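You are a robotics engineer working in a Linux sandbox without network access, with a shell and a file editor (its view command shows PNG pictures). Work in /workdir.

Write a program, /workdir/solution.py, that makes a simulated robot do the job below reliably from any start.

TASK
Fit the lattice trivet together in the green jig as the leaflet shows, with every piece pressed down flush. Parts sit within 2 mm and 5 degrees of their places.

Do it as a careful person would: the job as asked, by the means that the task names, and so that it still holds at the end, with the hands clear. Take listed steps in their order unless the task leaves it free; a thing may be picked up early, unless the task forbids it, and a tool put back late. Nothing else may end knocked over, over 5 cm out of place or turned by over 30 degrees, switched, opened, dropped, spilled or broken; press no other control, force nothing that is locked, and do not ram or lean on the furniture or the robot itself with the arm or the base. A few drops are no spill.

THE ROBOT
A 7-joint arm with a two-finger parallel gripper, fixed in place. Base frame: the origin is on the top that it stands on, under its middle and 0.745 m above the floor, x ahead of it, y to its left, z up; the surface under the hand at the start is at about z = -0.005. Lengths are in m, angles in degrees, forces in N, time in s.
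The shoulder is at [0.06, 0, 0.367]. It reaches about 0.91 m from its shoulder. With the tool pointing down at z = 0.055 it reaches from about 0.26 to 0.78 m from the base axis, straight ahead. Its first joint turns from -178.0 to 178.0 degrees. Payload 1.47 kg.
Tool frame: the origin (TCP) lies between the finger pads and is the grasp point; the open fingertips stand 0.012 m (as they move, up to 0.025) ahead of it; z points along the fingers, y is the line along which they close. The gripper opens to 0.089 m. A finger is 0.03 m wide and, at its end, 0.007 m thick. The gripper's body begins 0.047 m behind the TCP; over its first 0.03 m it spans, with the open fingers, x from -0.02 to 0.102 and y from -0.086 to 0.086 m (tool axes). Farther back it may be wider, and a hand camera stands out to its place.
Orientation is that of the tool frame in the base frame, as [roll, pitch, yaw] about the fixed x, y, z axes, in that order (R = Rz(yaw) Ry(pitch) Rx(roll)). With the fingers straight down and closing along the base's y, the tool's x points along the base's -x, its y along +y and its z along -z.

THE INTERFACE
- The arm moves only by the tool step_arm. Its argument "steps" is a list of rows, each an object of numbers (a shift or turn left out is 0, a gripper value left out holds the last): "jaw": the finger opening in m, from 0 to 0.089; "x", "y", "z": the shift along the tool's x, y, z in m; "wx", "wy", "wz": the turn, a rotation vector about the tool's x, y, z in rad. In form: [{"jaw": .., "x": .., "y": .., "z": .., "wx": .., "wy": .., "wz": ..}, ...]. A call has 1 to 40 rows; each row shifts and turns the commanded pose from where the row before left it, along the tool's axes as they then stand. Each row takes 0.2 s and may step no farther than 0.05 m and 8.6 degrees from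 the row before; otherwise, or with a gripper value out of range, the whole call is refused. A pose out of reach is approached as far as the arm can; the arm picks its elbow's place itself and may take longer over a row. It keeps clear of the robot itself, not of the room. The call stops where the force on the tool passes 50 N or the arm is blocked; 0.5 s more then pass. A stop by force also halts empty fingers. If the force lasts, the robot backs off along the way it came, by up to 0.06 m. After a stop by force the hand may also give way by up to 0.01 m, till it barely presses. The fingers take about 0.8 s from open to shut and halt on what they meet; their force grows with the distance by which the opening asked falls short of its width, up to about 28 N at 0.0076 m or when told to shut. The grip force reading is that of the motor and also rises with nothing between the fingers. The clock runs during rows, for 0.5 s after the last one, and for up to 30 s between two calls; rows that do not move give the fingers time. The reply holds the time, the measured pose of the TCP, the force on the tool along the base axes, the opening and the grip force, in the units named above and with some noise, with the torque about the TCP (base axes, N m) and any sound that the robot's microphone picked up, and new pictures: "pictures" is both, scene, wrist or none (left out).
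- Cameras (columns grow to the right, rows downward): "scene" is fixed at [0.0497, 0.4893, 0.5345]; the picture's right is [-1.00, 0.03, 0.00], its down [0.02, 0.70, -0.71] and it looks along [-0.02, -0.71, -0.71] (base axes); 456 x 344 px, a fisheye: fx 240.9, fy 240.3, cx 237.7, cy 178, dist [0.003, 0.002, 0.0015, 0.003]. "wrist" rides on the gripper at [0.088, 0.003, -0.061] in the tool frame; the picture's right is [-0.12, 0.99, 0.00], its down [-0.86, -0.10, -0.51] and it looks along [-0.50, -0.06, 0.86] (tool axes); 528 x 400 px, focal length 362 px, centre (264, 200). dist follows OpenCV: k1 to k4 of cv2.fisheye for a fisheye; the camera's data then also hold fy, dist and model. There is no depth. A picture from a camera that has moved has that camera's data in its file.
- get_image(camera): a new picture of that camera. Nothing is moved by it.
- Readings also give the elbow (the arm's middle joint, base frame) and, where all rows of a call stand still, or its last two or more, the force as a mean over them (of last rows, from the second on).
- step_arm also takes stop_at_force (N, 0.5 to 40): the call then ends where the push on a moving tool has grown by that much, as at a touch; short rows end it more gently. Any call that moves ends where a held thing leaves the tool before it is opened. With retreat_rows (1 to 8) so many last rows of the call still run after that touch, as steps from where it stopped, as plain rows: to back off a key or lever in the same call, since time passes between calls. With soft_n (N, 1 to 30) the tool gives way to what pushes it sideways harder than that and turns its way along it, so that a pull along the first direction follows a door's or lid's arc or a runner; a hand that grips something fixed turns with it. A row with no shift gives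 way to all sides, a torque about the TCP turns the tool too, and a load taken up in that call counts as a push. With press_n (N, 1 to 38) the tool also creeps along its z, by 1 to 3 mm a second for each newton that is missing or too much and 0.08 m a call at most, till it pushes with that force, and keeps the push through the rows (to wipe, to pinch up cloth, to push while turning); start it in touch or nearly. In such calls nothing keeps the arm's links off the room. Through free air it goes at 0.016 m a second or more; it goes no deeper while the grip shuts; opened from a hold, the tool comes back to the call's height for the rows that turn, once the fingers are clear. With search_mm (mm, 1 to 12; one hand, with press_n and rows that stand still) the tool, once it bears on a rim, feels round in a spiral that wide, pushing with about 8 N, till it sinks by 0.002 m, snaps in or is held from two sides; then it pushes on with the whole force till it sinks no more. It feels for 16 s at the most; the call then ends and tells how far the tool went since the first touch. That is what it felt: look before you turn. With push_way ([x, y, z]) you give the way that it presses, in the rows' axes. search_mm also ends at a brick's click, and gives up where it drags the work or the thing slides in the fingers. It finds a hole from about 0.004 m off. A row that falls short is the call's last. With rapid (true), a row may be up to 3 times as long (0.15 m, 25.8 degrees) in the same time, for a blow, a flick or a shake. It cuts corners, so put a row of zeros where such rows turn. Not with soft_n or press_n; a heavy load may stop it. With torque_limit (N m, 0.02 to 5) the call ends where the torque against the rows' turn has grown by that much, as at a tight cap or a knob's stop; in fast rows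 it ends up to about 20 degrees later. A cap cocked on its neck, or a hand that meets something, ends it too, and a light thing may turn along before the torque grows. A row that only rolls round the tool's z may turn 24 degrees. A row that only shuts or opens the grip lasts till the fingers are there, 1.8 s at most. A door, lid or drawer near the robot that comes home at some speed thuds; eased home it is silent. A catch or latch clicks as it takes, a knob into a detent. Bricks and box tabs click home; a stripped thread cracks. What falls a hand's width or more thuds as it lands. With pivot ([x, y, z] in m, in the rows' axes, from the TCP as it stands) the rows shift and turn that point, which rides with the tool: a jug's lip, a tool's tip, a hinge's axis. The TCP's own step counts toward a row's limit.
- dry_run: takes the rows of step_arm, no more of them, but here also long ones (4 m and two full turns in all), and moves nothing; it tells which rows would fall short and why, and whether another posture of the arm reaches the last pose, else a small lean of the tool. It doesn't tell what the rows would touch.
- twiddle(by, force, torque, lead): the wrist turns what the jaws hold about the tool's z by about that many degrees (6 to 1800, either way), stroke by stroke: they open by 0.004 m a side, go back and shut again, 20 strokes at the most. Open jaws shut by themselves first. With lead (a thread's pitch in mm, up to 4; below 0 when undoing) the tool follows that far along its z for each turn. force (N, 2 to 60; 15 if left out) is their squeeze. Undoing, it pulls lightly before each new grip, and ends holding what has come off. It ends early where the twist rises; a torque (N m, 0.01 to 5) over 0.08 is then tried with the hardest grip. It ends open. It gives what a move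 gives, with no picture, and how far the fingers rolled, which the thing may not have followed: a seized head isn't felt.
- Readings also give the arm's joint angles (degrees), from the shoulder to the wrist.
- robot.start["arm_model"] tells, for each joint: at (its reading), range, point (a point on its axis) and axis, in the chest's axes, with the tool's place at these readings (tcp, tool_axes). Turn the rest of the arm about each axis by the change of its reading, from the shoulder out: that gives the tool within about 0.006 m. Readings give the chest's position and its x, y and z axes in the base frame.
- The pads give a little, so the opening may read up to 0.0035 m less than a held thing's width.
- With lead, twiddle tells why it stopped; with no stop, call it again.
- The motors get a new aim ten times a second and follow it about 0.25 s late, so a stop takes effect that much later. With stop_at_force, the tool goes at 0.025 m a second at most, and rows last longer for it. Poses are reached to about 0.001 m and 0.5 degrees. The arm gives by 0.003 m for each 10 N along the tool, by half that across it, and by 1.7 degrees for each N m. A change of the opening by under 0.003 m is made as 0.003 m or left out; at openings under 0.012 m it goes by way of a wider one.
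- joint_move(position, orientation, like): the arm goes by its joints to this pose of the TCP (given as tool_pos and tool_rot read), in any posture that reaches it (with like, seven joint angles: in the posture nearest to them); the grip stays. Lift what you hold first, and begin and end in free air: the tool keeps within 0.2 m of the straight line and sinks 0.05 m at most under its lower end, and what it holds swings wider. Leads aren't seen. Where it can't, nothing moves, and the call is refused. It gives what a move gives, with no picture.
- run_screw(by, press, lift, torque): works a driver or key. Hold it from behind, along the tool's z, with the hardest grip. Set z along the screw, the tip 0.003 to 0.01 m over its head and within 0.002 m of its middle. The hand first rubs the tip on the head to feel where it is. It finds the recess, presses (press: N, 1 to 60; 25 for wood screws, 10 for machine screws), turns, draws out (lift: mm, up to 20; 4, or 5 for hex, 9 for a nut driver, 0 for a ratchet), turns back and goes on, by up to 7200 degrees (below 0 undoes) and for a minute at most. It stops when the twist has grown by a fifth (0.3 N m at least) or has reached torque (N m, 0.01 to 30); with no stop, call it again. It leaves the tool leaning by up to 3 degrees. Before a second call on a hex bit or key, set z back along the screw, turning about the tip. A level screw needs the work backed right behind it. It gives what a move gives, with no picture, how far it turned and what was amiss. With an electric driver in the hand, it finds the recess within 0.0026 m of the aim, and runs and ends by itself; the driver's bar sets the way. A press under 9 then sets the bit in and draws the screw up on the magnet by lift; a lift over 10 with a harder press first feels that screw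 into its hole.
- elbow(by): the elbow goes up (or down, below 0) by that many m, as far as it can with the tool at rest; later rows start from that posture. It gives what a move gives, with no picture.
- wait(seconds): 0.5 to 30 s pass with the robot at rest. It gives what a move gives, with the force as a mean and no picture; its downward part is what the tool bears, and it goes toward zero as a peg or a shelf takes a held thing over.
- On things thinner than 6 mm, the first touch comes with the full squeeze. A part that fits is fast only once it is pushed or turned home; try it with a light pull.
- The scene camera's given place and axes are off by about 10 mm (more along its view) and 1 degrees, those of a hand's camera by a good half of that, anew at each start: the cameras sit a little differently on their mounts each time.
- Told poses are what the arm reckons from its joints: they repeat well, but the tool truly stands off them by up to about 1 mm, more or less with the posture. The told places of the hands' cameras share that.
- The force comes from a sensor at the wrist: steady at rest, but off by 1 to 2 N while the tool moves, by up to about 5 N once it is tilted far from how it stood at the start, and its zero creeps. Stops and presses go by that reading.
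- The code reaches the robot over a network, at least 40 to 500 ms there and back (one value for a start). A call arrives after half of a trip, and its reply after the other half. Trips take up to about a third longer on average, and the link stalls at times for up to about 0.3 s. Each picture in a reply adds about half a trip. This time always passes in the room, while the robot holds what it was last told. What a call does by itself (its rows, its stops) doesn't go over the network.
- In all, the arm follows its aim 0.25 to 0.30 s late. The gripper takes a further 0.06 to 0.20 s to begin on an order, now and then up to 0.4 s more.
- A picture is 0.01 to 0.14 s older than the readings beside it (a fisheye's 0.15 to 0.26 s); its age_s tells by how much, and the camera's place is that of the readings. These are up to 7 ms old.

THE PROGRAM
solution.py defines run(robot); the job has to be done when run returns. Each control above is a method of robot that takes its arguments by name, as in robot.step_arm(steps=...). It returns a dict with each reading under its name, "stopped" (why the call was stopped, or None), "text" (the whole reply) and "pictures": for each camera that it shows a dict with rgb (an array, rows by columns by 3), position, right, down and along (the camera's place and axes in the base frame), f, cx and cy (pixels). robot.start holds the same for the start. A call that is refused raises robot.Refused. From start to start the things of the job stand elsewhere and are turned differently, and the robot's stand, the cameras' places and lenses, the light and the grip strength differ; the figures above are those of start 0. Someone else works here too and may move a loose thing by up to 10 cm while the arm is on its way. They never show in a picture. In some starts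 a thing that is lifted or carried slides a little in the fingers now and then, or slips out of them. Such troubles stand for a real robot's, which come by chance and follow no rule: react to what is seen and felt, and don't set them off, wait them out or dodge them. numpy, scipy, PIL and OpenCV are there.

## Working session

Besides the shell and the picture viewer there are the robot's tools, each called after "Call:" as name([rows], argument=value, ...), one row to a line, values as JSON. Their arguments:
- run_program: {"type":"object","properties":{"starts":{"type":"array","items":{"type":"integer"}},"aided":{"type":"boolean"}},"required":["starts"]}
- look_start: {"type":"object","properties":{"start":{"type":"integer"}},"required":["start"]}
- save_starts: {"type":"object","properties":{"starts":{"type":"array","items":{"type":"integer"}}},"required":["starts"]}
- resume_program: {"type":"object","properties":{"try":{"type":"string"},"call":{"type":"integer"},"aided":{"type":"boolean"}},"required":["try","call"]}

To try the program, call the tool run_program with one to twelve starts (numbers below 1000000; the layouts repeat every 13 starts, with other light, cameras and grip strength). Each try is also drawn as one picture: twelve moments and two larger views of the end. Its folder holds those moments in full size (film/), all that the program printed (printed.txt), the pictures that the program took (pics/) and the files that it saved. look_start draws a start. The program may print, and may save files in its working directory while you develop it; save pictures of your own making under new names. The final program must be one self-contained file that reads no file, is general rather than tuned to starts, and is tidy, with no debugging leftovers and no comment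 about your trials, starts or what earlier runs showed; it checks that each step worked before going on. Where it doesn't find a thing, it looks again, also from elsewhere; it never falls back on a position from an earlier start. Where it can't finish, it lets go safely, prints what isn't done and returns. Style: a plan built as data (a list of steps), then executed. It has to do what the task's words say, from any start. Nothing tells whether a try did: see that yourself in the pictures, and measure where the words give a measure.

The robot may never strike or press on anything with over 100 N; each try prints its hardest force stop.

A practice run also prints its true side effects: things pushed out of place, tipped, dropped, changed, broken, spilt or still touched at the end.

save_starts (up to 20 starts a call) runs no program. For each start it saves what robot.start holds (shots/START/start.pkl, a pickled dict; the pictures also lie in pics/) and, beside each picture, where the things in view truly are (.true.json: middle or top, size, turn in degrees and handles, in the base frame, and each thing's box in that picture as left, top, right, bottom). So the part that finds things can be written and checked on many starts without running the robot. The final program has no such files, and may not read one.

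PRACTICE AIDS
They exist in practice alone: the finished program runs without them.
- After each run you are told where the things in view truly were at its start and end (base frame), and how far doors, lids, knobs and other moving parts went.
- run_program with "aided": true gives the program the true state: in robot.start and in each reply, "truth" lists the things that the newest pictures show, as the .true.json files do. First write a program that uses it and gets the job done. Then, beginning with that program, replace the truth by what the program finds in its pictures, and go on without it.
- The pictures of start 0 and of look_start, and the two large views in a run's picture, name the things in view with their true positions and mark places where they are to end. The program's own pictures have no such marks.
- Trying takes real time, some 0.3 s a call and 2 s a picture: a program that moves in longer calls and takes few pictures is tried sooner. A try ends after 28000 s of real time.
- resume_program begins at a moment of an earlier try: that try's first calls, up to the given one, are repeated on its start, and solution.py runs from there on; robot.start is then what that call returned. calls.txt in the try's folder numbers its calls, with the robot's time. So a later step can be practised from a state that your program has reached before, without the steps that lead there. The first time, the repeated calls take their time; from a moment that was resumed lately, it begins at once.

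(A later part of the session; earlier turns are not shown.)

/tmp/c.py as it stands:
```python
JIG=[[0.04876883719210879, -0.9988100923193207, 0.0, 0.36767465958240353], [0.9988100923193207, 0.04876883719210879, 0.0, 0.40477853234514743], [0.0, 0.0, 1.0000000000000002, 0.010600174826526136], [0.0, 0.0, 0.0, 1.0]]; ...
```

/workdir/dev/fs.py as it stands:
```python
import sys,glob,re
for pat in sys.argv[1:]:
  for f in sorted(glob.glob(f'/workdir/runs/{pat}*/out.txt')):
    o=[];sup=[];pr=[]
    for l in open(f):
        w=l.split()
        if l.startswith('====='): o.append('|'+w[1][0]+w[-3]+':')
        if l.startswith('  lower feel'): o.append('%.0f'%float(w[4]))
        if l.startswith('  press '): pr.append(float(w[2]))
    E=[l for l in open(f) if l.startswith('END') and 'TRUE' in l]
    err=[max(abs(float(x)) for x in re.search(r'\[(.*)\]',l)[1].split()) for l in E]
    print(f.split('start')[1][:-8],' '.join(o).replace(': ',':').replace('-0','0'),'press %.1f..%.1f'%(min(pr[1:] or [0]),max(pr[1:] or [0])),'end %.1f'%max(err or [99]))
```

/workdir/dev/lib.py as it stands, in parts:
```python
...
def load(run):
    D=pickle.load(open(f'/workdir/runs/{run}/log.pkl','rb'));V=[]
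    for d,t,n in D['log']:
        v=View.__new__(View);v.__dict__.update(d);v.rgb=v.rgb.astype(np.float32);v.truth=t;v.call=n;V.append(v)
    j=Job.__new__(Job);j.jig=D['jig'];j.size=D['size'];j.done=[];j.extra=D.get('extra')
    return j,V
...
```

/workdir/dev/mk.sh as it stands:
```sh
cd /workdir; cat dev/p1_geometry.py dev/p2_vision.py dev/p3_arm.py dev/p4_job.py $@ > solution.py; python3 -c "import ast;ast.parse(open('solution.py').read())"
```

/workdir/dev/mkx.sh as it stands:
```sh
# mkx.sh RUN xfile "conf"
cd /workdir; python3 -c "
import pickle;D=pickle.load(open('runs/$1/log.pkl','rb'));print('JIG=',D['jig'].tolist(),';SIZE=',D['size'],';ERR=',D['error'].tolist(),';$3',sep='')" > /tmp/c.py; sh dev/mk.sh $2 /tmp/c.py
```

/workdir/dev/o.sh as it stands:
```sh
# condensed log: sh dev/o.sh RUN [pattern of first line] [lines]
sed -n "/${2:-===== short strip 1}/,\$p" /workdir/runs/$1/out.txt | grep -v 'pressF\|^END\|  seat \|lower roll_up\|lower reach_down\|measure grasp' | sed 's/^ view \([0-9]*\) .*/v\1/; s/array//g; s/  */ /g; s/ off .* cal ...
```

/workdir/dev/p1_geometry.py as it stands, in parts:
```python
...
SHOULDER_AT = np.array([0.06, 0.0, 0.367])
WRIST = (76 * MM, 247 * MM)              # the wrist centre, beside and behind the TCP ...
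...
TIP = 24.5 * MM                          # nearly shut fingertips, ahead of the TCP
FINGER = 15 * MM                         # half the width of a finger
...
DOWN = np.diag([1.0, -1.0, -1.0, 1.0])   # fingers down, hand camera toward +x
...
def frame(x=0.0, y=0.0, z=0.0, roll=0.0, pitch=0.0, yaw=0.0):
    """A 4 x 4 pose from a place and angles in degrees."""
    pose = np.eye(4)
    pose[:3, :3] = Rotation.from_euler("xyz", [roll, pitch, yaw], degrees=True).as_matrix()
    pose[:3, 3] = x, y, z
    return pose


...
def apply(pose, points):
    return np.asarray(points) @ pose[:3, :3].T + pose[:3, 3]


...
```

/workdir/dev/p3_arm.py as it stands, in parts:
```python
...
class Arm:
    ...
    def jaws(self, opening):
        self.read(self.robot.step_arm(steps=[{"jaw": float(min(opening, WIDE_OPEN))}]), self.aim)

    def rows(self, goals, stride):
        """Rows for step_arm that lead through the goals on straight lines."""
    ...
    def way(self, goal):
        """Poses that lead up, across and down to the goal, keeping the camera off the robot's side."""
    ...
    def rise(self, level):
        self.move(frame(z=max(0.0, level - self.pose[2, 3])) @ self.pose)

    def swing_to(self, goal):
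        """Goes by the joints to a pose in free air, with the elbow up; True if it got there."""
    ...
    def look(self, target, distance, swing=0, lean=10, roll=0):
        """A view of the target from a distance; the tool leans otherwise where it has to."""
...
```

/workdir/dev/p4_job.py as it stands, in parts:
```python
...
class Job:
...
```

Call:
run_program(starts=[118,121,123,125,126,129,134,132], aided=true)

```text
start 118: the program ran to its end; ended at 838 s after 648 calls; force stops 0; side effects: none; picture: runs/051_start118/film.png
truly, at the start (base frame, m): short trivet strip middle [0.649, -0.16, 0.012], turned 166.0 degrees; long trivet strip middle [0.742, -0.436, 0.012], turned -33.0 degrees; short trivet strip middle [0.638, -0.204, 0.012], turned 166.0 degrees; long trivet strip middle [0.717, -0.474, 0.012], turned -33.0 degrees; short trivet strip middle [0.627, -0.249, 0.012], turned 166.0 degrees; long trivet strip middle [0.692, -0.513, 0.012], turned -33.0 degrees; pale diagonal middle [0.263, -0.15, 0.012], turned -10.0 degrees; pale diagonal middle [0.255, -0.195, 0.012], turned -10.0 degrees; pale diagonal middle [0.247, -0.24, 0.012], turned -10.0 degrees; pale diagonal middle [0.24, -0.286, 0.012], turned -10.0 degrees; diagonal holder middle [0.251, -0.218, 0.0], turned 170.0 degrees; worn sleeve middle [-0.008, -0.316, 0.03], turned 160.0 degrees; leaflet middle [0.354, -0.611, 0.116], turned 179.0 degrees; drum washer middle [-0.192, -0.273, 0.118], turned 177.0 degrees
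truly, at the end (base frame, m): short trivet strip middle [0.388, -0.398, 0.014], turned 86.0 degrees; long trivet strip middle [0.441, -0.401, 0.014], turned -3.0 degrees; short trivet strip middle [0.441, -0.401, 0.014], turned 87.0 degrees; long trivet strip middle [0.438, -0.454, 0.014], turned -3.0 degrees; short trivet strip middle [0.494, -0.404, 0.014], turned 87.0 degrees; long trivet strip middle [0.445, -0.348, 0.014], turned -3.0 degrees; pale diagonal middle [0.466, -0.429, 0.014], turned 42.0 degrees; pale diagonal middle [0.47, -0.376, 0.014], turned -49.0 degrees; pale diagonal middle [0.413, -0.426, 0.014], turned -48.0 degrees; pale diagonal middle [0.417, -0.373, 0.014], turned 42.0 degrees; leaflet middle [0.354, -0.611, 0.116], turned 179.0 degrees; short strip holder middle [0.638, -0.204, 0.0], turned 166.0 degrees; long strip holder middle [0.726, -0.45, 0.0], turned 147.0 degrees; diagonal holder middle [0.251, -0.218, 0.0], turned 170.0 degrees
The trivet is fitted together and pressed flush.

start 121: the program ran to its end; ended at 862 s after 595 calls; force stops 0; side effects: none; picture: runs/051_start121/film.png
truly, at the start (base frame, m): short trivet strip middle [0.163, 0.613, 0.017], turned -76.0 degrees; long trivet strip middle [0.406, 0.678, 0.017], turned 77.0 degrees; short trivet strip middle [0.205, 0.623, 0.017], turned -76.0 degrees; long trivet strip middle [0.448, 0.668, 0.017], turned 77.0 degrees; short trivet strip middle [0.247, 0.633, 0.017], turned -76.0 degrees; long trivet strip middle [0.49, 0.658, 0.017], turned 77.0 degrees; pale diagonal middle [0.272, 0.187, 0.017], turned 76.0 degrees; pale diagonal middle [0.314, 0.177, 0.017], turned 76.0 degrees; worn sleeve middle [0.28, -0.054, 0.036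], turned -135.0 degrees; diagonal holder middle [0.251, 0.192, 0.007], turned -104.0 degrees; leaflet middle [0.576, 0.354, 0.122], turned -96.0 degrees; drum washer middle [0.247, -0.231, 0.124], turned -93.0 degrees
truly, at the end (base frame, m): short trivet strip middle [0.365, 0.354, 0.019], turned 177.0 degrees; long trivet strip middle [0.368, 0.404, 0.019], turned 87.0 degrees; short trivet strip middle [0.367, 0.404, 0.019], turned 177.0 degrees; long trivet strip middle [0.417, 0.402, 0.019], turned 87.0 degrees; short trivet strip middle [0.37, 0.454, 0.019], turned 177.0 degrees; long trivet strip middle [0.317, 0.406, 0.019], turned 87.0 degrees; pale diagonal middle [0.188, 0.207, 0.017], turned 76.0 degrees; pale diagonal middle [0.23, 0.197, 0.017], turned 76.0 degrees; pale diagonal middle [0.272, 0.187, 0.017], turned 76.0 degrees; pale diagonal middle [0.314, 0.177, 0.017], turned 76.0 degrees; diagonal holder middle [0.251, 0.192, 0.007], turned -104.0 degrees; worn sleeve middle [0.28, -0.054, 0.036], turned -135.0 degrees; leaflet middle [0.576, 0.354, 0.122], turned -96.0 degrees
diagonal 1: the arm fell short of its goal
diagonal 1: the arm fell short of its goal
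diagonal 1: the arm fell short of its goal
diagonal 1: the arm fell short of its goal
diagonal 1: the arm fell short of its goal
diagonal 1: the arm fell short of its goal
diagonal 1: the arm fell short of its goal
diagonal 1: the arm fell short of its goal
Stopped: diagonal 1 couldn't be fitted. Not done: diagonal 1, diagonal 2, diagonal 3, diagonal 4.

start 123: the program ran to its end; ended at 963 s after 648 calls; force stops 0; side effects: none; picture: runs/051_start123/film.png
truly, at the start (base frame, m): short trivet strip middle [0.594, -0.237, 0.012], turned -161.0 degrees; long trivet strip middle [0.656, -0.481, 0.012], turned -9.0 degrees; short trivet strip middle [0.609, -0.282, 0.012], turned -161.0 degrees; long trivet strip middle [0.648, -0.528, 0.012], turned -9.0 degrees; short trivet strip middle [0.625, -0.327, 0.012], turned -161.0 degrees; long trivet strip middle [0.64, -0.575, 0.012], turned -9.0 degrees; pale diagonal middle [0.188, -0.278, 0.012], turned 171.0 degrees; pale diagonal middle [0.182, -0.325, 0.012], turned -8.0 degrees; pale diagonal middle [0.176, -0.372, 0.012], turned -8.0 degrees; pale diagonal middle [0.169, -0.419, 0.012], turned -8.0 degrees; short strip holder middle [0.609, -0.282, 0.0], turned -161.0 degrees; diagonal holder middle [0.179, -0.349, 0.0], turned 172.0 degrees; long strip holder middle [0.648, -0.528, 0.0], turned 171.0 degrees; leaflet middle [0.234, -0.571, 0.118], turned 172.0 degrees
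truly, at the end (base frame, m): short trivet strip middle [0.313, -0.376, 0.014], turned 84.0 degrees; long trivet strip middle [0.367, -0.382, 0.014], turned -6.0 degrees; short trivet strip middle [0.367, -0.382, 0.014], turned 84.0 degrees; long trivet strip middle [0.361, -0.437, 0.014], turned -6.0 degrees; short trivet strip middle [0.422, -0.388, 0.014], turned 84.0 degrees; long trivet strip middle [0.373, -0.328, 0.014], turned -6.0 degrees; pale diagonal middle [0.392, -0.412, 0.014], turned 39.0 degrees; pale diagonal middle [0.398, -0.358, 0.014], turned -52.0 degrees; pale diagonal middle [0.337, -0.407, 0.014], turned -51.0 degrees; pale diagonal middle [0.343, -0.352, 0.014], turned -142.0 degrees; leaflet middle [0.234, -0.571, 0.118], turned 172.0 degrees; diagonal holder middle [0.179, -0.348, 0.0], turned 172.0 degrees; short strip holder middle [0.609, -0.282, 0.0], turned -161.0 degrees; long strip holder middle [0.652, -0.499, 0.0], turned 163.0 degrees; worn sleeve middle [-0.031, -0.275, 0.027], turned 141.0 degrees
The trivet is fitted together and pressed flush.

start 125: the program ran to its end; ended at 1115 s after 637 calls; force stops 0; side effects: none; picture: runs/051_start125/film.png
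truly, at the start (base frame, m): short trivet strip middle [0.731, -0.035, 0.014], turned 171.0 degrees; long trivet strip middle [0.776, -0.272, 0.014], turned -11.0 degrees; short trivet strip middle [0.715, -0.078, 0.014], turned 171.0 degrees; long trivet strip middle [0.767, -0.315, 0.014], turned -11.0 degrees; short trivet strip middle [0.709, -0.121, 0.014], turned 171.0 degrees; long trivet strip middle [0.758, -0.358, 0.014], turned -11.0 degrees; pale diagonal middle [0.277, -0.113, 0.014], turned -14.0 degrees; pale diagonal middle [0.266, -0.156, 0.014], turned -14.0 degrees; pale diagonal middle [0.256, -0.199, 0.014], turned -14.0 degrees; pale diagonal middle [0.245, -0.242, 0.014], turned -14.0 degrees; short strip holder middle [0.715, -0.078, 0.004], turned 171.0 degrees
truly, at the end (base frame, m): short trivet strip middle [0.57, -0.302, 0.016], turned 97.0 degrees; long trivet strip middle [0.519, -0.309, 0.016], turned 7.0 degrees; short trivet strip middle [0.519, -0.308, 0.016], turned 97.0 degrees; long trivet strip middle [0.525, -0.359, 0.016], turned 7.0 degrees; short trivet strip middle [0.469, -0.314, 0.016], turned 97.0 degrees; long trivet strip middle [0.513, -0.258, 0.016], turned 7.0 degrees; pale diagonal middle [0.548, -0.331, 0.016], turned 52.0 degrees; pale diagonal middle [0.542, -0.28, 0.016], turned -39.0 degrees; pale diagonal middle [0.497, -0.337, 0.016], turned -38.0 degrees; pale diagonal middle [0.491, -0.286, 0.016], turned 52.0 degrees; leaflet middle [0.455, -0.529, 0.122], turned -173.0 degrees; long strip holder middle [0.767, -0.315, 0.004], turned 169.0 degrees; diagonal holder middle [0.261, -0.177, 0.004], turned 166.0 degrees; short strip holder middle [0.715, -0.077, 0.004], turned 172.0 degrees
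The trivet is fitted together and pressed flush.

start 126: the program ran to its end; ended at 1068 s after 769 calls; force stops 0; side effects: none; picture: runs/051_start126/film.png
truly, at the start (base frame, m): short trivet strip middle [0.694, -0.119, 0.014], turned 168.0 degrees; long trivet strip middle [0.699, -0.373, 0.014], turned -9.0 degrees; short trivet strip middle [0.685, -0.161, 0.014], turned 168.0 degrees; long trivet strip middle [0.692, -0.415, 0.014], turned -9.0 degrees; short trivet strip middle [0.67, -0.202, 0.014], turned 168.0 degrees; long trivet strip middle [0.685, -0.458, 0.014], turned -9.0 degrees; pale diagonal middle [0.247, -0.228, 0.014], turned -38.0 degrees; pale diagonal middle [0.221, -0.262, 0.014], turned -38.0 degrees; pale diagonal middle [0.195, -0.296, 0.014], turned -38.0 degrees; pale diagonal middle [0.168, -0.329, 0.014], turned 141.0 degrees; diagonal holder middle [0.208, -0.279, 0.004], turned 142.0 degrees; worn sleeve middle [0.048, -0.299, 0.033], turned -146.0 degrees; leaflet middle [0.35, -0.591, 0.123], turned 180.0 degrees
truly, at the end (base frame, m): short trivet strip middle [0.457, -0.372, 0.016], turned 90.0 degrees; long trivet strip middle [0.457, -0.421, 0.016], turned 0.0 degrees; short trivet strip middle [0.506, -0.371, 0.016], turned 90.0 degrees; long trivet strip middle [0.457, -0.372, 0.016], turned 0.0 degrees; short trivet strip middle [0.407, -0.372, 0.016], turned 90.0 degrees; long trivet strip middle [0.457, -0.322, 0.016], turned 0.0 degrees; pale diagonal middle [0.482, -0.397, 0.016], turned 45.0 degrees; pale diagonal middle [0.482, -0.347, 0.016], turned -45.0 degrees; pale diagonal middle [0.432, -0.397, 0.016], turned -44.0 degrees; pale diagonal middle [0.432,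 -0.347, 0.016], turned -135.0 degrees; leaflet middle [0.35, -0.591, 0.123], turned 180.0 degrees; long strip holder middle [0.692, -0.415, 0.004], turned 171.0 degrees; diagonal holder middle [0.207, -0.28, 0.004], turned 141.0 degrees; short strip holder middle [0.685, -0.161, 0.004], turned 168.0 degrees; worn sleeve middle [0.048, -0.299, 0.033], turned -146.0 degrees
short strip 3: the arm stopped: stopped in row 5: the held thing left the tool; the commanded pose is now the measured one
The trivet is fitted together and pressed flush.

start 129: the program ran to its end; ended at 1372 s after 901 calls; force stops 0; side effects: none; picture: runs/051_start129/film.png
truly, at the start (base frame, m): short trivet strip middle [0.745, 0.003, 0.013], turned 162.0 degrees; long trivet strip middle [0.743, -0.214, 0.013], turned 17.0 degrees; short trivet strip middle [0.731, -0.039, 0.013], turned 162.0 degrees; long trivet strip middle [0.756, -0.257, 0.013], turned 17.0 degrees; short trivet strip middle [0.717, -0.082, 0.013], turned 162.0 degrees; long trivet strip middle [0.769, -0.3, 0.013], turned 17.0 degrees; pale diagonal middle [0.285, -0.094, 0.013], turned -9.0 degrees; pale diagonal middle [0.277, -0.138, 0.013], turned -9.0 degrees; pale diagonal middle [0.27, -0.182, 0.013], turned -9.0 degrees; pale diagonal middle [0.263, -0.226, 0.013], turned -9.0 degrees; diagonal holder middle [0.274, -0.16, 0.002], turned 171.0 degrees; short strip holder middle [0.731, -0.039, 0.002], turned 162.0 degrees
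truly, at the end (base frame, m): short trivet strip middle [0.556, -0.239, 0.015], turned -85.0 degrees; long trivet strip middle [0.504, -0.244, 0.015], turned 5.0 degrees; short trivet strip middle [0.504, -0.244, 0.015], turned 95.0 degrees; long trivet strip middle [0.509, -0.295, 0.015], turned 5.0 degrees; short trivet strip middle [0.453, -0.249, 0.015], turned 95.0 degrees; long trivet strip middle [0.499, -0.193, 0.015], turned 5.0 degrees; pale diagonal middle [0.533, -0.267, 0.015], turned 51.0 degrees; pale diagonal middle [0.528, -0.216, 0.015], turned -40.0 degrees; pale diagonal middle [0.481, -0.272, 0.015], turned -39.0 degrees; pale diagonal middle [0.476, -0.221, 0.015], turned 50.0 degrees; leaflet middle [0.45, -0.454, 0.124], turned -173.0 degrees; diagonal holder middle [0.274, -0.161, 0.002], turned 171.0 degrees; long strip holder middle [0.756, -0.256, 0.002], turned -164.0 degrees; short strip holder middle [0.733, -0.038, 0.002], turned 162.0 degrees
short strip 3: the arm stopped: stopped in row 8: the held thing left the tool; the commanded pose is now the measured one
short strip 3: the arm stopped: stopped in row 4: the held thing left the tool; the commanded pose is now the measured one
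short strip 3: the arm stopped: stopped in row 5: the held thing left the tool; the commanded pose is now the measured one
The trivet is fitted together and pressed flush.

start 134: the program ran to its end; ended at 2022 s after 1483 calls; force stops 0; side effects: none; picture: runs/051_start134/film.png
truly, at the start (base frame, m): short trivet strip middle [0.163, 0.613, 0.017], turned -76.0 degrees; long trivet strip middle [0.406, 0.678, 0.017], turned 77.0 degrees; short trivet strip middle [0.205, 0.623, 0.017], turned -76.0 degrees; long trivet strip middle [0.448, 0.668, 0.017], turned 77.0 degrees; short trivet strip middle [0.247, 0.633, 0.017], turned -76.0 degrees; long trivet strip middle [0.49, 0.658, 0.017], turned 77.0 degrees; pale diagonal middle [0.188, 0.207, 0.017], turned 76.0 degrees; pale diagonal middle [0.23, 0.197, 0.017], turned 76.0 degrees; pale diagonal middle [0.272, 0.187, 0.017], turned 76.0 degrees; pale diagonal middle [0.314, 0.177, 0.017], turned 76.0 degrees
truly, at the end (base frame, m): short trivet strip middle [0.365, 0.354, 0.019], turned 177.0 degrees; long trivet strip middle [0.368, 0.404, 0.019], turned 87.0 degrees; short trivet strip middle [0.368, 0.404, 0.019], turned 177.0 degrees; long trivet strip middle [0.418, 0.402, 0.019], turned 87.0 degrees; short trivet strip middle [0.37, 0.454, 0.019], turned 177.0 degrees; long trivet strip middle [0.318, 0.407, 0.019], turned -93.0 degrees; pale diagonal middle [0.394, 0.428, 0.019], turned 132.0 degrees; pale diagonal middle [0.344, 0.431, 0.019], turned 42.0 degrees; pale diagonal middle [0.392, 0.378, 0.019], turned 43.0 degrees; pale diagonal middle [0.342, 0.381, 0.019], turned 133.0 degrees; leaflet middle [0.576, 0.354, 0.122], turned -96.0 degrees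; short strip holder middle [0.205, 0.623, 0.007], turned -75.0 degrees; diagonal holder middle [0.253, 0.191, 0.007], turned -103.0 degrees; long strip holder middle [0.448, 0.668, 0.007], turned -103.0 degrees
short strip 2: the arm stopped: stopped in row 19: the held thing left the tool; the commanded pose is now the measured one
long strip 3: the piece didn't go into its place
long strip 3: the arm stopped: stopped in row 8: the held thing left the tool; the commanded pose is now the measured one
long strip 3: the fingers found no hold where the piece lay
long strip 3: the piece couldn't be stood on edge
long strip 3: the fingers found no hold where the piece lay
diagonal 1: the arm fell short of its goal
diagonal 1: the arm fell short of its goal
diagonal 1: the arm fell short of its goal
diagonal 1: the arm fell short of its goal
diagonal 1: the arm fell short of its goal
diagonal 1: the arm fell short of its goal
The trivet is fitted together and pressed flush.

start 132: the program ran to its end; ended at 887 s after 665 calls; force stops 0; side effects: none; picture: runs/051_start132/film.png
truly, at the start (base frame, m): short trivet strip middle [0.691, -0.203, 0.014], turned 180.0 degrees; long trivet strip middle [0.622, -0.462, 0.014], turned 21.0 degrees; short trivet strip middle [0.691, -0.249, 0.014], turned 180.0 degrees; long trivet strip middle [0.638, -0.504, 0.014], turned 21.0 degrees; short trivet strip middle [0.69, -0.294, 0.014], turned 180.0 degrees; long trivet strip middle [0.654, -0.547, 0.014], turned 21.0 degrees; pale diagonal middle [0.163, -0.265, 0.014], turned 21.0 degrees; pale diagonal middle [0.179, -0.308, 0.014], turned 21.0 degrees; diagonal holder middle [0.187, -0.33, 0.002], turned -159.0 degrees; short strip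 holder middle [0.691, -0.249, 0.002], turned 180.0 degrees; long strip holder middle [0.638, -0.504, 0.002], turned -159.0 degrees
truly, at the end (base frame, m): short trivet strip middle [0.374, -0.414, 0.016], turned 84.0 degrees; long trivet strip middle [0.427, -0.419, 0.016], turned -6.0 degrees; short trivet strip middle [0.427, -0.42, 0.016], turned 84.0 degrees; long trivet strip middle [0.421, -0.472, 0.016], turned -6.0 degrees; short trivet strip middle [0.48, -0.425, 0.016], turned 84.0 degrees; long trivet strip middle [0.433, -0.367, 0.016], turned -6.0 degrees; pale diagonal middle [0.45, -0.449, 0.016], turned 38.0 degrees; pale diagonal middle [0.457, -0.396, 0.016], turned -51.0 degrees; pale diagonal middle [0.398, -0.443, 0.016], turned -51.0 degrees; pale diagonal middle [0.404, -0.39, 0.016], turned 38.0 degrees; leaflet middle [0.233, -0.612, 0.126], turned 172.0 degrees; diagonal holder middle [0.187, -0.33, 0.002], turned -159.0 degrees; long strip holder middle [0.633, -0.474, 0.002], turned -174.0 degrees; short strip holder middle [0.691, -0.249, 0.002], turned 180.0 degrees
The trivet is fitted together and pressed flush.
```

```bash
cd /workdir && python3 dev/fs.py 051; sed -n '/===== diagonal 1/,$p' runs/051_start121/out.txt | grep -v measure | head -12 | cut -c1-150; sed -n '/===== diagonal 1/,$p' runs/051_start134/out.txt | grep -v 'measure up\|pressF' | grep -B5 -A5 ' hold' | head -24 | cut -c1-150; sh dev/o.sh 051_start134 "===== long strip 3" 70 | grep -v 'upright\|seated' | sed '/diagonal 1/,$d'
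```

```text
118 |s1:-1 |s2:0 |s3:0 |l1:0 |l2:0 |l3:0 |d1:0 |d2:0 |d3:0 |d4:0 press -0.4..0.0 end 0.9
121 |s1:-1 |s2:-1 |s3:0 |l1:0 |l2:0 |l3:0 |d1: press -0.3..-0.0 end 227.1
123 |s1:0 |s2:0 |s3:0 |l1:0 |l2:0 |l3:1 |d1:1 |d2:0 |d3:0 |d4:0 press -0.3..-0.0 end 0.9
125 |s1:0 |s2:0 |s3:-1 |l1:0 |l2:0 |l3:1 |d1:1 |d2:3 |d3:0 |d4:1 press -0.2..0.1 end 0.7
126 |s1:0 |s2:0 |s3:0 |l1:0 |l2:0 |l3:0 |d1:18 2 |d2:1 |d3:1 |d4:0 press -0.5..0.1 end 0.7
129 |s1:2 |s2:3 |s3:0 |l1:0 |l2:0 |l3:0 |d1:1 |d2:2 |d3:0 |d4:0 press -0.4..0.2 end 1.0
132 |s1:-1 |s2:-1 |s3:-1 |l1:0 |l2:0 |l3:0 |d1:1 |d2:19 1 |d3:1 |d4:1 press -0.5..0.1 end 1.7
134 |s1:0 |s2:|s3:-1 |l1:1 |l2:1 |l3:17 17 17 17 17 17 17 17 9 9 9 10 9 9 8 10 0 |d1:0 |d2:1 |d3:16 -1 |d4:18 0 press -1.6..0.2 end 1.2
===== diagonal 1 call 398
 view 52 call 404 t 585.0 [66.9, 17.1, 2.0, 94.5, -0.9, 48.5, 0.6]
 view 53 call 408 t 591.4 [42.1, -60.2, 0.3, 159.8, 0.1, 60.5, -0.3]
 view 54 call 412 t 597.1 [-3.8, -28.2, 48.5, 158.6, 29.9, 45.1, -22.2]
 view 55 call 416 t 603.2 [101.4, -39.3, 5.9, 151.0, -36.5, 66.8, 57.8]
 view 56 call 420 t 609.3 [3.1, -39.0, 1.2, 150.4, 40.7, 70.1, -61.3]
 view 57 call 425 t 615.1 [49.9, 4.8, 7.2, 100.6, -0.7, 74.6, 0.6]
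   !! 426 out of reach, approached as far as the arm can: row 12 (row 12: the arm would meet the robot's body; short by 
diagonal 1: the arm fell short of its goal
 view 58 call 434 t 630.1 [46.1, -14.8, -1.1, 155.0, -0.4, 45.0, 0.4]
 view 59 call 438 t 636.5 [117.9, -38.8, -7.0, 149.8, -44.2, 73.2, 64.8]
 view 60 call 442 t 642.6 [3.0, -39.0, 1.3, 150.5, 40.8, 70.0, -61.6]
 view 110 call 1224 t 1700.2 [115.1, -26.6, -7.5, 142.9, -44.8, 66.7, 65.1]
 view 111 call 1228 t 1705.9 [13.5, -48.9, -4.1, 156.9, 40.8, 65.0, -54.6]
 view 112 call 1233 t 1712.8 [59.1, 12.5, 1.5, 93.4, -0.3, 74.2, 4.2]
 view 113 call 1236 t 1720.2 [-34.9, 64.1, 82.8, 155.0, -75.5, 74.6, 37.2]
  measure grasp diagonal [-0.24  1.3  -0.11  0.    0.11] sup 0.93 ends 1.00 n 76 TRUE [ 0.4 -1.   0.5] yaw -1 tilt 0
  hold [-1.46  0.   21.01] [180.   13.8   0. ] w 0.006 26.9 call 1239
 view 114 call 1243 t 1732.0 [3.3, 73.9, 71.8, 101.2, -84.5, 81.4, -31.2]
  measure insert held diagonal [ 0.   -0.06  0.    0.    0.05] sup 0.91 ends 0.83 n 22 TRUE [-1.4  0.   1.3] yaw -1 tilt 2
  seat [ 1.48  0.38 -1.23] 0.29
  lower feel 4.5 left 0.2 off [ 0.3  -1.08] F [-1.75  1.2   4.4 ] T [ 0.07 -0.1   0.04] call 1260
 view 115 call 1265 t 1753.4 [3.9, 72.5, 72.6, 100.4, -82.2, 82.4, -31.5]
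--
 view 117 call 1279 t 1776.0 [117.6, -32.7, -6.7, 149.7, -49.5, 68.3, 72.3]
 view 118 call 1283 t 1781.8 [10.0, -48.0, -2.3, 156.4, 42.5, 64.4, -55.0]
 view 119 call 1288 t 1788.8 [57.7, 13.8, -0.2, 91.7, 0.3, 74.5, 3.6]
 view 120 call 1291 t 1794.2 [51.7, 3.7, -0.3, 160.7, -11.9, 27.1, -14.2]
  measure grasp diagonal [-0.65  0.34  0.3   0.   -0.05] sup 0.88 ends 0.50 n 76 TRUE [1.  0.3 0.1] yaw -1 tilt 0
  hold [-0.89  0.   19.88] [180.   12.2   0. ] w 0.0056 26.6 call 1294
 view 121 call 1298 t 1805.9 [57.5, 39.6, -2.3, 103.4, 5.6, 48.7, 8.8]
  measure insert held diagonal [ 0.   -0.07  0.    0.   -0.02] sup 0.45 ends 0.00 n 22 TRUE [1.1 1.9 1.1] yaw 0 tilt 0
  seat [-0.33 -0.38 -0.69] 0.03
  lower feel 4.5 left 1.4 off [0.45 0.41] F [-2.15 -1.01  5.8 ] T [ 0.14 -0.04 -0.02] call 1315
 view 122 call 1320 t 1827.5 [57.2, 37.5, -1.9, 103.8, 5.1, 50.4, 9.3]
--
===== long strip 3 call 317
v44 v45 v46 v47  hold [25.36 0. 24.75] [180. -14. 0.] w 0.0056 27.1 call 343
v48  measure insert held long [0. 0.11 0. 0. 0.24] sup 0.84 ends 0.00 n 49 TRUE [-0.3 0.1 -7. ] yaw -1 tilt 1
 lower feel 7 left 16.9 call 361
 lower feel 7 left 16.7 call 375
 lower feel 7 left 16.7 call 388
 lower feel 7 left 16.6 call 401
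 lower feel 7 left 16.7 call 414
 lower feel 7 left 16.9 call 426
 lower feel 7 left 17.1 call 439
 lower feel 7 left 16.9 call 452
 lower feel 7 left 9.0 call 470
 lower feel 7 left 8.9 call 483
 lower feel 7 left 8.6 call 497
 lower feel 7 left 9.6 call 509
 lower feel 7 left 8.7 call 524
 lower feel 7 left 8.6 call 539
 lower feel 7 left 8.5 call 550
 lower feel 7 left 9.6 call 563
 lower bring_down 2 left 10.2 call 569
long strip 3: the piece didn't go into its place
v51 v52 v53  stray (([ 6.67, 127.44, -2.39]), ([ 0. , -1.61, -1.96]), 'TRUE [-6.1 3.2 0.8] yaw 0 tilt 0')
 pinch (([-0.13, -0.56, 19.8 ]), ([179.2 , 1.51, -0.14])) w 0.0056 call 608
 lower bring_down 2 left 3.2 call 617
v55  hold [-24.86 0. 15.34] [180. 0.2 0. ] w 0.0056 26.8 call 632
 !! 634 stopped in row 8: the held thing left the tool; 
long strip 3: the arm stopped: stopped in row 8: the held thing left the tool; 
v58 v59 v60  stray (([ -4.87, 110.01, -4.92]), ([ 0. , -0.86, -3.05]), 'TRUE [ 0. 3.6 -2.9] yaw -0 tilt 90')
 pinch False w 0.028 call 666
 pinch False w 0.028 call 671
 pinch False w 0.0 call 678
 !! 689 stopped in row 3: the held thing left the tool; 
 pinch False w 0.0 call 689
 pinch False w 0.0 call 696
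 lower draw_clear 5 left 1.5 call 703
 lower draw_clear 2 left 1.9 call 711
 drawn call 712
long strip 3: the fingers found no hold where the piece lay
v63 v64 v65  stray (([ 0.23, 137.28, -5.43]), ([-0. , -0.82, -2.17]), 'TRUE [-3.2 3.3 -2.3] yaw -0 tilt 90')
 pinch (([ 0.17, -0.04, 20.43]), ([179.9 , 0.82, 0.19])) w 0.0172 call 747
 lower bring_down 2 left 5.0 call 755
v66  side -1
 !! 781 stopped in row 5: the held thing left the tool; 
```

```bash
cd /workdir && sh dev/o.sh 051_start134 "===== long strip 3" 100 | grep -v 'upright\|seated' | sed '/diagonal 1/,$d' | sed -n '/v66/,$p'; sh dev/o.sh 051_start134 "===== short strip 2" 14 | grep -v 'upright'; cat > dev/x15.py <<'E'


def run(robot):
    np.set_printoptions(suppress=True,precision=1,linewidth=200)
    robot.start['pictures']=robot.get_image(camera='wrist')['pictures']
    job=Job(robot);arm=job.arm;job.jig=np.array(JIG);job.size=SIZE;arm.mount_error=np.array(ERR)
    for piece in (frame(.188,.207,.026,yaw=76),frame(.188,-.207,.026,yaw=-76),frame(.188,.207,.026,yaw=120)):
      arm.look(frame(*piece[:2,3]*1.4),.5,0,0)
      for lean in (0,-10,-14,-18,-22,-26):
        tips = FINGER * np.sin(np.radians(abs(lean))) - .008
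        g=piece@frame(0, 0, tips, pitch=-lean) @ DOWN @ frame(z=-TIP)
        r=robot.dry_run(steps=arm.rows(arm.way(frame(z=.045)@g)+[g],.04))
        def st(t):
            x,y,z=apply(inv(t),SHOULDER_AT);return np.hypot(np.hypot(x, y) - WRIST[0], z + WRIST[1])
        print(lean,'%.3f %.3f'%(st(g),st(frame(z=.095)@g)),str(r.get('would fall short'))[:150])
E
sh dev/mkx.sh 051_start121 dev/x15.py "N=120"
```

```text
v66  side -1
 !! 781 stopped in row 5: the held thing left the tool; 
 pinch False w 0.0 call 781
 !! 799 stopped in row 4: the held thing left the tool; 
 pinch False w 0.0 call 799
 pinch False w 0.0 call 817
long strip 3: the piece couldn't be stood on edge
v69 v70 v71  stray (([ 9.22, 103.78, -5.62]), ([ 0. , -0.58, 1.14]), 'TRUE [-8.5 2.2 -2.1] yaw 0 tilt 90')
 pinch False w 0.0276 call 848
 pinch False w 0.0276 call 853
 pinch False w 0.0276 call 859
 pinch False w 0.0276 call 864
 pinch False w 0.0276 call 870
 lower draw_clear 5 left 1.0 call 878
 lower draw_clear 2 left 2.0 call 886
 drawn call 887
long strip 3: the fingers found no hold where the piece lay
===== short strip 2 call 94
v16 v17 v18 v19  hold [-0.68 0. 15.25] [180. -0.1 0. ] w 0.0056 27.0 call 119
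 !! 121 stopped in row 19: the held thing left the tool; 
short strip 2: the arm stopped: stopped in row 19: the held thing left the tool; 
v20  measure seated short [-0.66 0.5 -1.14 0.15 0.07] sup 0.88 ends 0.59 n 112 TRUE [0.9 0.9 1.7] yaw -1 tilt 0
 press 20 -0.9 call 135
 press 20 -0.9 call 139
===== short strip 3 call 139
v22 v23 v24 v25  hold [ 0.19 0. 14.88] [180. -0.1 0. ] w 0.0056 27.3 call 162
```

Call:
resume_program(try="051_start121", call=60, aided=true)

```text
start 121: the program ran to its end; ended at 111 s after 32 calls; force stops 0; side effects: none; picture: runs/052_start121/film.png
truly, at the start (base frame, m): short trivet strip middle [0.163, 0.613, 0.017], turned -76.0 degrees; long trivet strip middle [0.406, 0.678, 0.017], turned 77.0 degrees; short trivet strip middle [0.205, 0.623, 0.017], turned -76.0 degrees; long trivet strip middle [0.448, 0.668, 0.017], turned 77.0 degrees; short trivet strip middle [0.247, 0.633, 0.017], turned -76.0 degrees; long trivet strip middle [0.49, 0.658, 0.017], turned 77.0 degrees; pale diagonal middle [0.272, 0.187, 0.017], turned 76.0 degrees; pale diagonal middle [0.314, 0.177, 0.017], turned 76.0 degrees; worn sleeve middle [0.28, -0.054, 0.036], turned -135.0 degrees; diagonal holder middle [0.251, 0.192, 0.007], turned -104.0 degrees; leaflet middle [0.576, 0.354, 0.122], turned -96.0 degrees; drum washer middle [0.247, -0.231, 0.124], turned -93.0 degrees
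truly, at the end (base frame, m): short trivet strip middle [0.163, 0.613, 0.017], turned -76.0 degrees; long trivet strip middle [0.406, 0.678, 0.017], turned 77.0 degrees; short trivet strip middle [0.205, 0.623, 0.017], turned -76.0 degrees; long trivet strip middle [0.448, 0.668, 0.017], turned 77.0 degrees; short trivet strip middle [0.247, 0.633, 0.017], turned -76.0 degrees; long trivet strip middle [0.49, 0.658, 0.017], turned 77.0 degrees; pale diagonal middle [0.188, 0.207, 0.017], turned 76.0 degrees; pale diagonal middle [0.23, 0.197, 0.017], turned 76.0 degrees; pale diagonal middle [0.272, 0.187, 0.017], turned 76.0 degrees; pale diagonal middle [0.314, 0.177, 0.017], turned 76.0 degrees; leaflet middle [0.576, 0.354, 0.122], turned -96.0 degrees; diagonal holder middle [0.251, 0.192, 0.007], turned -104.0 degrees
0 0.184 0.168 row 11, 12, 13, 14 (row 11: the arm would meet the robot's body; short by 0.004 m and 0.0 degrees; no clear posture reaches the last pose from here; i
-10 0.224 0.216 row 12, 13, 14 (row 12: the arm would meet the robot's body; short by 0.023 m and 0.0 degrees; no clear posture reaches the last pose from here; it do
-14 0.241 0.235 row 12, 13, 14 (row 12: the arm would meet the robot's body; short by 0.022 m and 0.0 degrees; another posture of the arm reaches the last pose)
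-18 0.260 0.254 row 12, 13, 14 (row 12: the arm would meet the robot's body; short by 0.021 m and 0.0 degrees; another posture of the arm reaches the last pose)
-22 0.278 0.273 row 12, 13, 14 (row 12: the arm would meet the robot's body; short by 0.019 m and 0.0 degrees; another posture of the arm reaches the last pose)
-26 0.297 0.291 row 12, 13, 14 (row 12: the arm would meet the robot's body; short by 0.018 m and 0.0 degrees; another posture of the arm reaches the last pose)
0 0.184 0.168 None
-10 0.224 0.216 None
-14 0.241 0.235 None
-18 0.260 0.254 None
-22 0.278 0.273 None
-26 0.297 0.291 None
0 0.184 0.168 row 11, 12, 13, 14 (row 11: the arm would meet the robot's body; short by 0.004 m and 0.0 degrees; no clear posture reaches the last pose from here; i
-10 0.206 0.195 row 11, 12, 13, 14 (row 11: the arm would meet the robot's body; short by 0.005 m and 0.0 degrees; no clear posture reaches the last pose from here)
-14 0.217 0.207 row 11, 12, 13, 14 (row 11: the arm would meet the robot's body; short by 0.005 m and 0.0 degrees; no clear posture reaches the last pose from here)
-18 0.229 0.220 row 11, 12, 13, 14 (row 11: the arm would meet the robot's body; short by 0.005 m and 0.0 degrees; no clear posture reaches the last pose from here)
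-22 0.242 0.233 row 11, 12, 13, 14 (row 11: the arm would meet the robot's body; short by 0.005 m and 0.0 degrees; no clear posture reaches the last pose from here)
-26 0.257 0.247 row 11, 12, 13, 14 (row 11: the arm would meet the robot's body; short by 0.006 m and 0.0 degrees; no clear posture reaches the last pose from here)
```

```bash
cd /workdir && python3 - <<'E'
import pickle,numpy as np
for k in list(range(13))+[17,30,43]:
    s=pickle.load(open(f'shots/{k}/start.pkl','rb'));p=s['pictures']['scene'];print(k,np.round(p['position'],2),np.round(p['along'],1),np.round(s['tool_pos'],2))
E
python3 -c "
import cv2,numpy as np
a=[cv2.imread(f'/workdir/runs/045_start108/film/'+f) for f in ('00_0s.png','11_741s.png')];print(a[0].shape)
cv2.imwrite('/tmp/m.png',np.hstack([cv2.resize(x,(684,516)) for x in a]))"
```

```text
0 [0.05 0.49 0.53] [-0.  -0.7 -0.7] [0.53 0.1  0.25]
1 [0.06 0.5  0.54] [ 0.9 -0.2 -0.5] [ 0.46 -0.03  0.3 ]
2 [0.23 0.5  0.7 ] [ 0.8 -0.3 -0.6] [ 0.26 -0.36  0.24]
3 [0.23 0.5  0.7 ] [ 0.8 -0.2 -0.6] [ 0.43 -0.16  0.34]
4 [0.06 0.65 0.54] [ 0.5 -0.2 -0.8] [0.32 0.39 0.24]
5 [ 0.06 -0.49  0.54] [ 0.4  0.9 -0.1] [0.43 0.06 0.33]
6 [ 0.06 -0.5   0.53] [ 0.8 -0.1 -0.7] [ 0.51 -0.02  0.24]
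7 [0.4  0.49 0.54] [ 0.3 -0.9 -0.3] [0.37 0.14 0.3 ]
8 [0.06 0.65 0.7 ] [ 0.7 -0.2 -0.7] [ 0.42 -0.15  0.31]
9 [0.21 0.64 0.7 ] [-0.4 -0.7 -0.5] [ 0.33 -0.17  0.3 ]
10 [0.4  0.64 0.53] [ 0.2 -0.5 -0.8] [ 0.2  -0.33  0.28]
11 [0.39 0.49 0.71] [-0.4 -0.9 -0. ] [ 0.37 -0.3   0.26]
12 [0.06 0.49 0.71] [ 0.7 -0.6  0.3] [ 0.31 -0.43  0.27]
17 [0.4  0.64 0.54] [ 0.2 -0.5 -0.9] [0.12 0.4  0.31]
30 [0.39 0.5  0.54] [-0.4  0.2 -0.9] [0.25 0.34 0.28]
43 [0.23 0.5  0.7 ] [ 0.4 -0.2 -0.9] [0.43 0.19 0.3 ]
(400, 640, 3)
```

View /tmp/m.png

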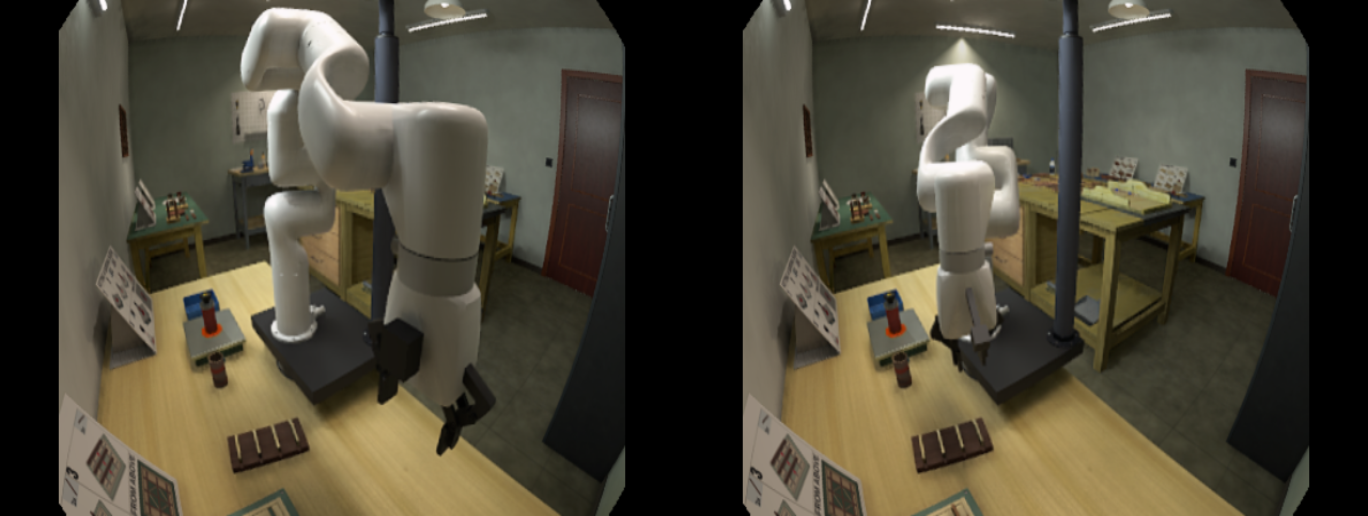

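```bash
cd /workdir && cat > dev/x15.py <<'E'


def run(robot):
    import re
    np.set_printoptions(suppress=True,precision=1,linewidth=200)
    robot.start['pictures']=robot.get_image(camera='wrist')['pictures']
    job=Job(robot);arm=job.arm;job.jig=np.array(JIG);job.size=SIZE;arm.mount_error=np.array(ERR)
    arm.rise(.2);arm.swing_to(frame(.22,.25,.2,yaw=76)@DOWN)
    def low(x,y,yaw,lean=0,roll=0):
        g=frame(x,y,.018,roll=roll,yaw=yaw)@frame(pitch=-lean)@DOWN@frame(z=-TIP)
        a=arm.rows([frame(z=.15)@g],.05);R=arm.rows([frame(z=.15)@g]+[frame(z=z/100)@g for z in range(14,-1,-1)],.05)
        r=robot.dry_run(steps=R[:40]).get('would fall short')
        if not r: return '  ok '
        n=int(re.search(r'\d+',r)[0])-len(a)
        return '%3d%s%s'%(15-n,'B' if 'body' in r else 'j','+' if 'another posture' in r else '-')
    for w in (.028,.012):
        arm.jaws(w);print('w',w)
        for y in (.23,.207,.18,.14):
            print(y,*[low(x,y,76) for x in (.16,.188,.2,.215,.23,.25)])
        for lean in (0,-14,-26):
            print('lean',lean,'yaw',*[low(.188,.207,a,lean) for a in (-104,0,30,60,76,90,120)],'roll',*[low(.188,.207,76,lean,r) for r in (-10,-5,5,10)])
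E
sh dev/mkx.sh 051_start121 dev/x15.py "N=120"
```

```text
(no output)
```

Call:
resume_program(try="051_start121", call=60, aided=true)

```text
start 121: the program ran to its end; ended at 119 s after 119 calls; force stops 0; side effects: none; picture: runs/053_start121/film.png
truly, at the start (base frame, m): short trivet strip middle [0.163, 0.613, 0.017], turned -76.0 degrees; long trivet strip middle [0.406, 0.678, 0.017], turned 77.0 degrees; short trivet strip middle [0.205, 0.623, 0.017], turned -76.0 degrees; long trivet strip middle [0.448, 0.668, 0.017], turned 77.0 degrees; short trivet strip middle [0.247, 0.633, 0.017], turned -76.0 degrees; long trivet strip middle [0.49, 0.658, 0.017], turned 77.0 degrees; pale diagonal middle [0.272, 0.187, 0.017], turned 76.0 degrees; pale diagonal middle [0.314, 0.177, 0.017], turned 76.0 degrees; worn sleeve middle [0.28, -0.054, 0.036], turned -135.0 degrees; diagonal holder middle [0.251, 0.192, 0.007], turned -104.0 degrees; leaflet middle [0.576, 0.354, 0.122], turned -96.0 degrees; drum washer middle [0.247, -0.231, 0.124], turned -93.0 degrees
truly, at the end (base frame, m): short trivet strip middle [0.163, 0.613, 0.017], turned -76.0 degrees; long trivet strip middle [0.406, 0.678, 0.017], turned 77.0 degrees; short trivet strip middle [0.205, 0.623, 0.017], turned -76.0 degrees; long trivet strip middle [0.448, 0.668, 0.017], turned 77.0 degrees; short trivet strip middle [0.247, 0.633, 0.017], turned -76.0 degrees; long trivet strip middle [0.49, 0.658, 0.017], turned 77.0 degrees; pale diagonal middle [0.188, 0.207, 0.017], turned 76.0 degrees; pale diagonal middle [0.23, 0.197, 0.017], turned 76.0 degrees; pale diagonal middle [0.272, 0.187, 0.017], turned 76.0 degrees; pale diagonal middle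 [0.314, 0.177, 0.017], turned 76.0 degrees; diagonal holder middle [0.251, 0.192, 0.007], turned -104.0 degrees; worn sleeve middle [0.28, -0.054, 0.036], turned -135.0 degrees; leaflet middle [0.576, 0.354, 0.122], turned -96.0 degrees; short strip holder middle [0.205, 0.623, 0.007], turned -76.0 degrees
w 0.028
0.23   0B-   ok    ok    ok    ok    ok 
0.207   8B-   3j-   ok    ok    ok    ok 
0.18   8B-   3j-   1B-   ok    ok    ok 
0.14   8j-   2B-   2j-   ok    ok    ok 
lean 0 yaw   2B-   ok    ok    ok    3j-   3j-   3j- roll   3B-   2B-   2j-   0B-
lean -14 yaw  15j-   ok    ok    ok    ok    2B-   2B- roll   ok    ok    ok    ok 
lean -26 yaw  18j-   ok    ok    ok    ok    ok    3B- roll   ok    ok    ok    ok 
w 0.012
0.23   0B-   ok    ok    ok    ok    ok 
0.207   4B-   3j-   ok    ok    ok    ok 
0.18   4B-   3j-   ok    ok    ok    ok 
0.14   8j-   2B-   ok    ok    ok    ok 
lean 0 yaw   2B-   ok    ok    ok    3j-   3j-   3j- roll   3B-   2B-   2j-   ok 
lean -14 yaw  15j-   ok    ok    ok    ok    2B-   2B- roll   ok    ok    ok    ok 
lean -26 yaw  18j-   ok    ok    ok    ok    ok    3B- roll   ok    ok    ok    ok
```

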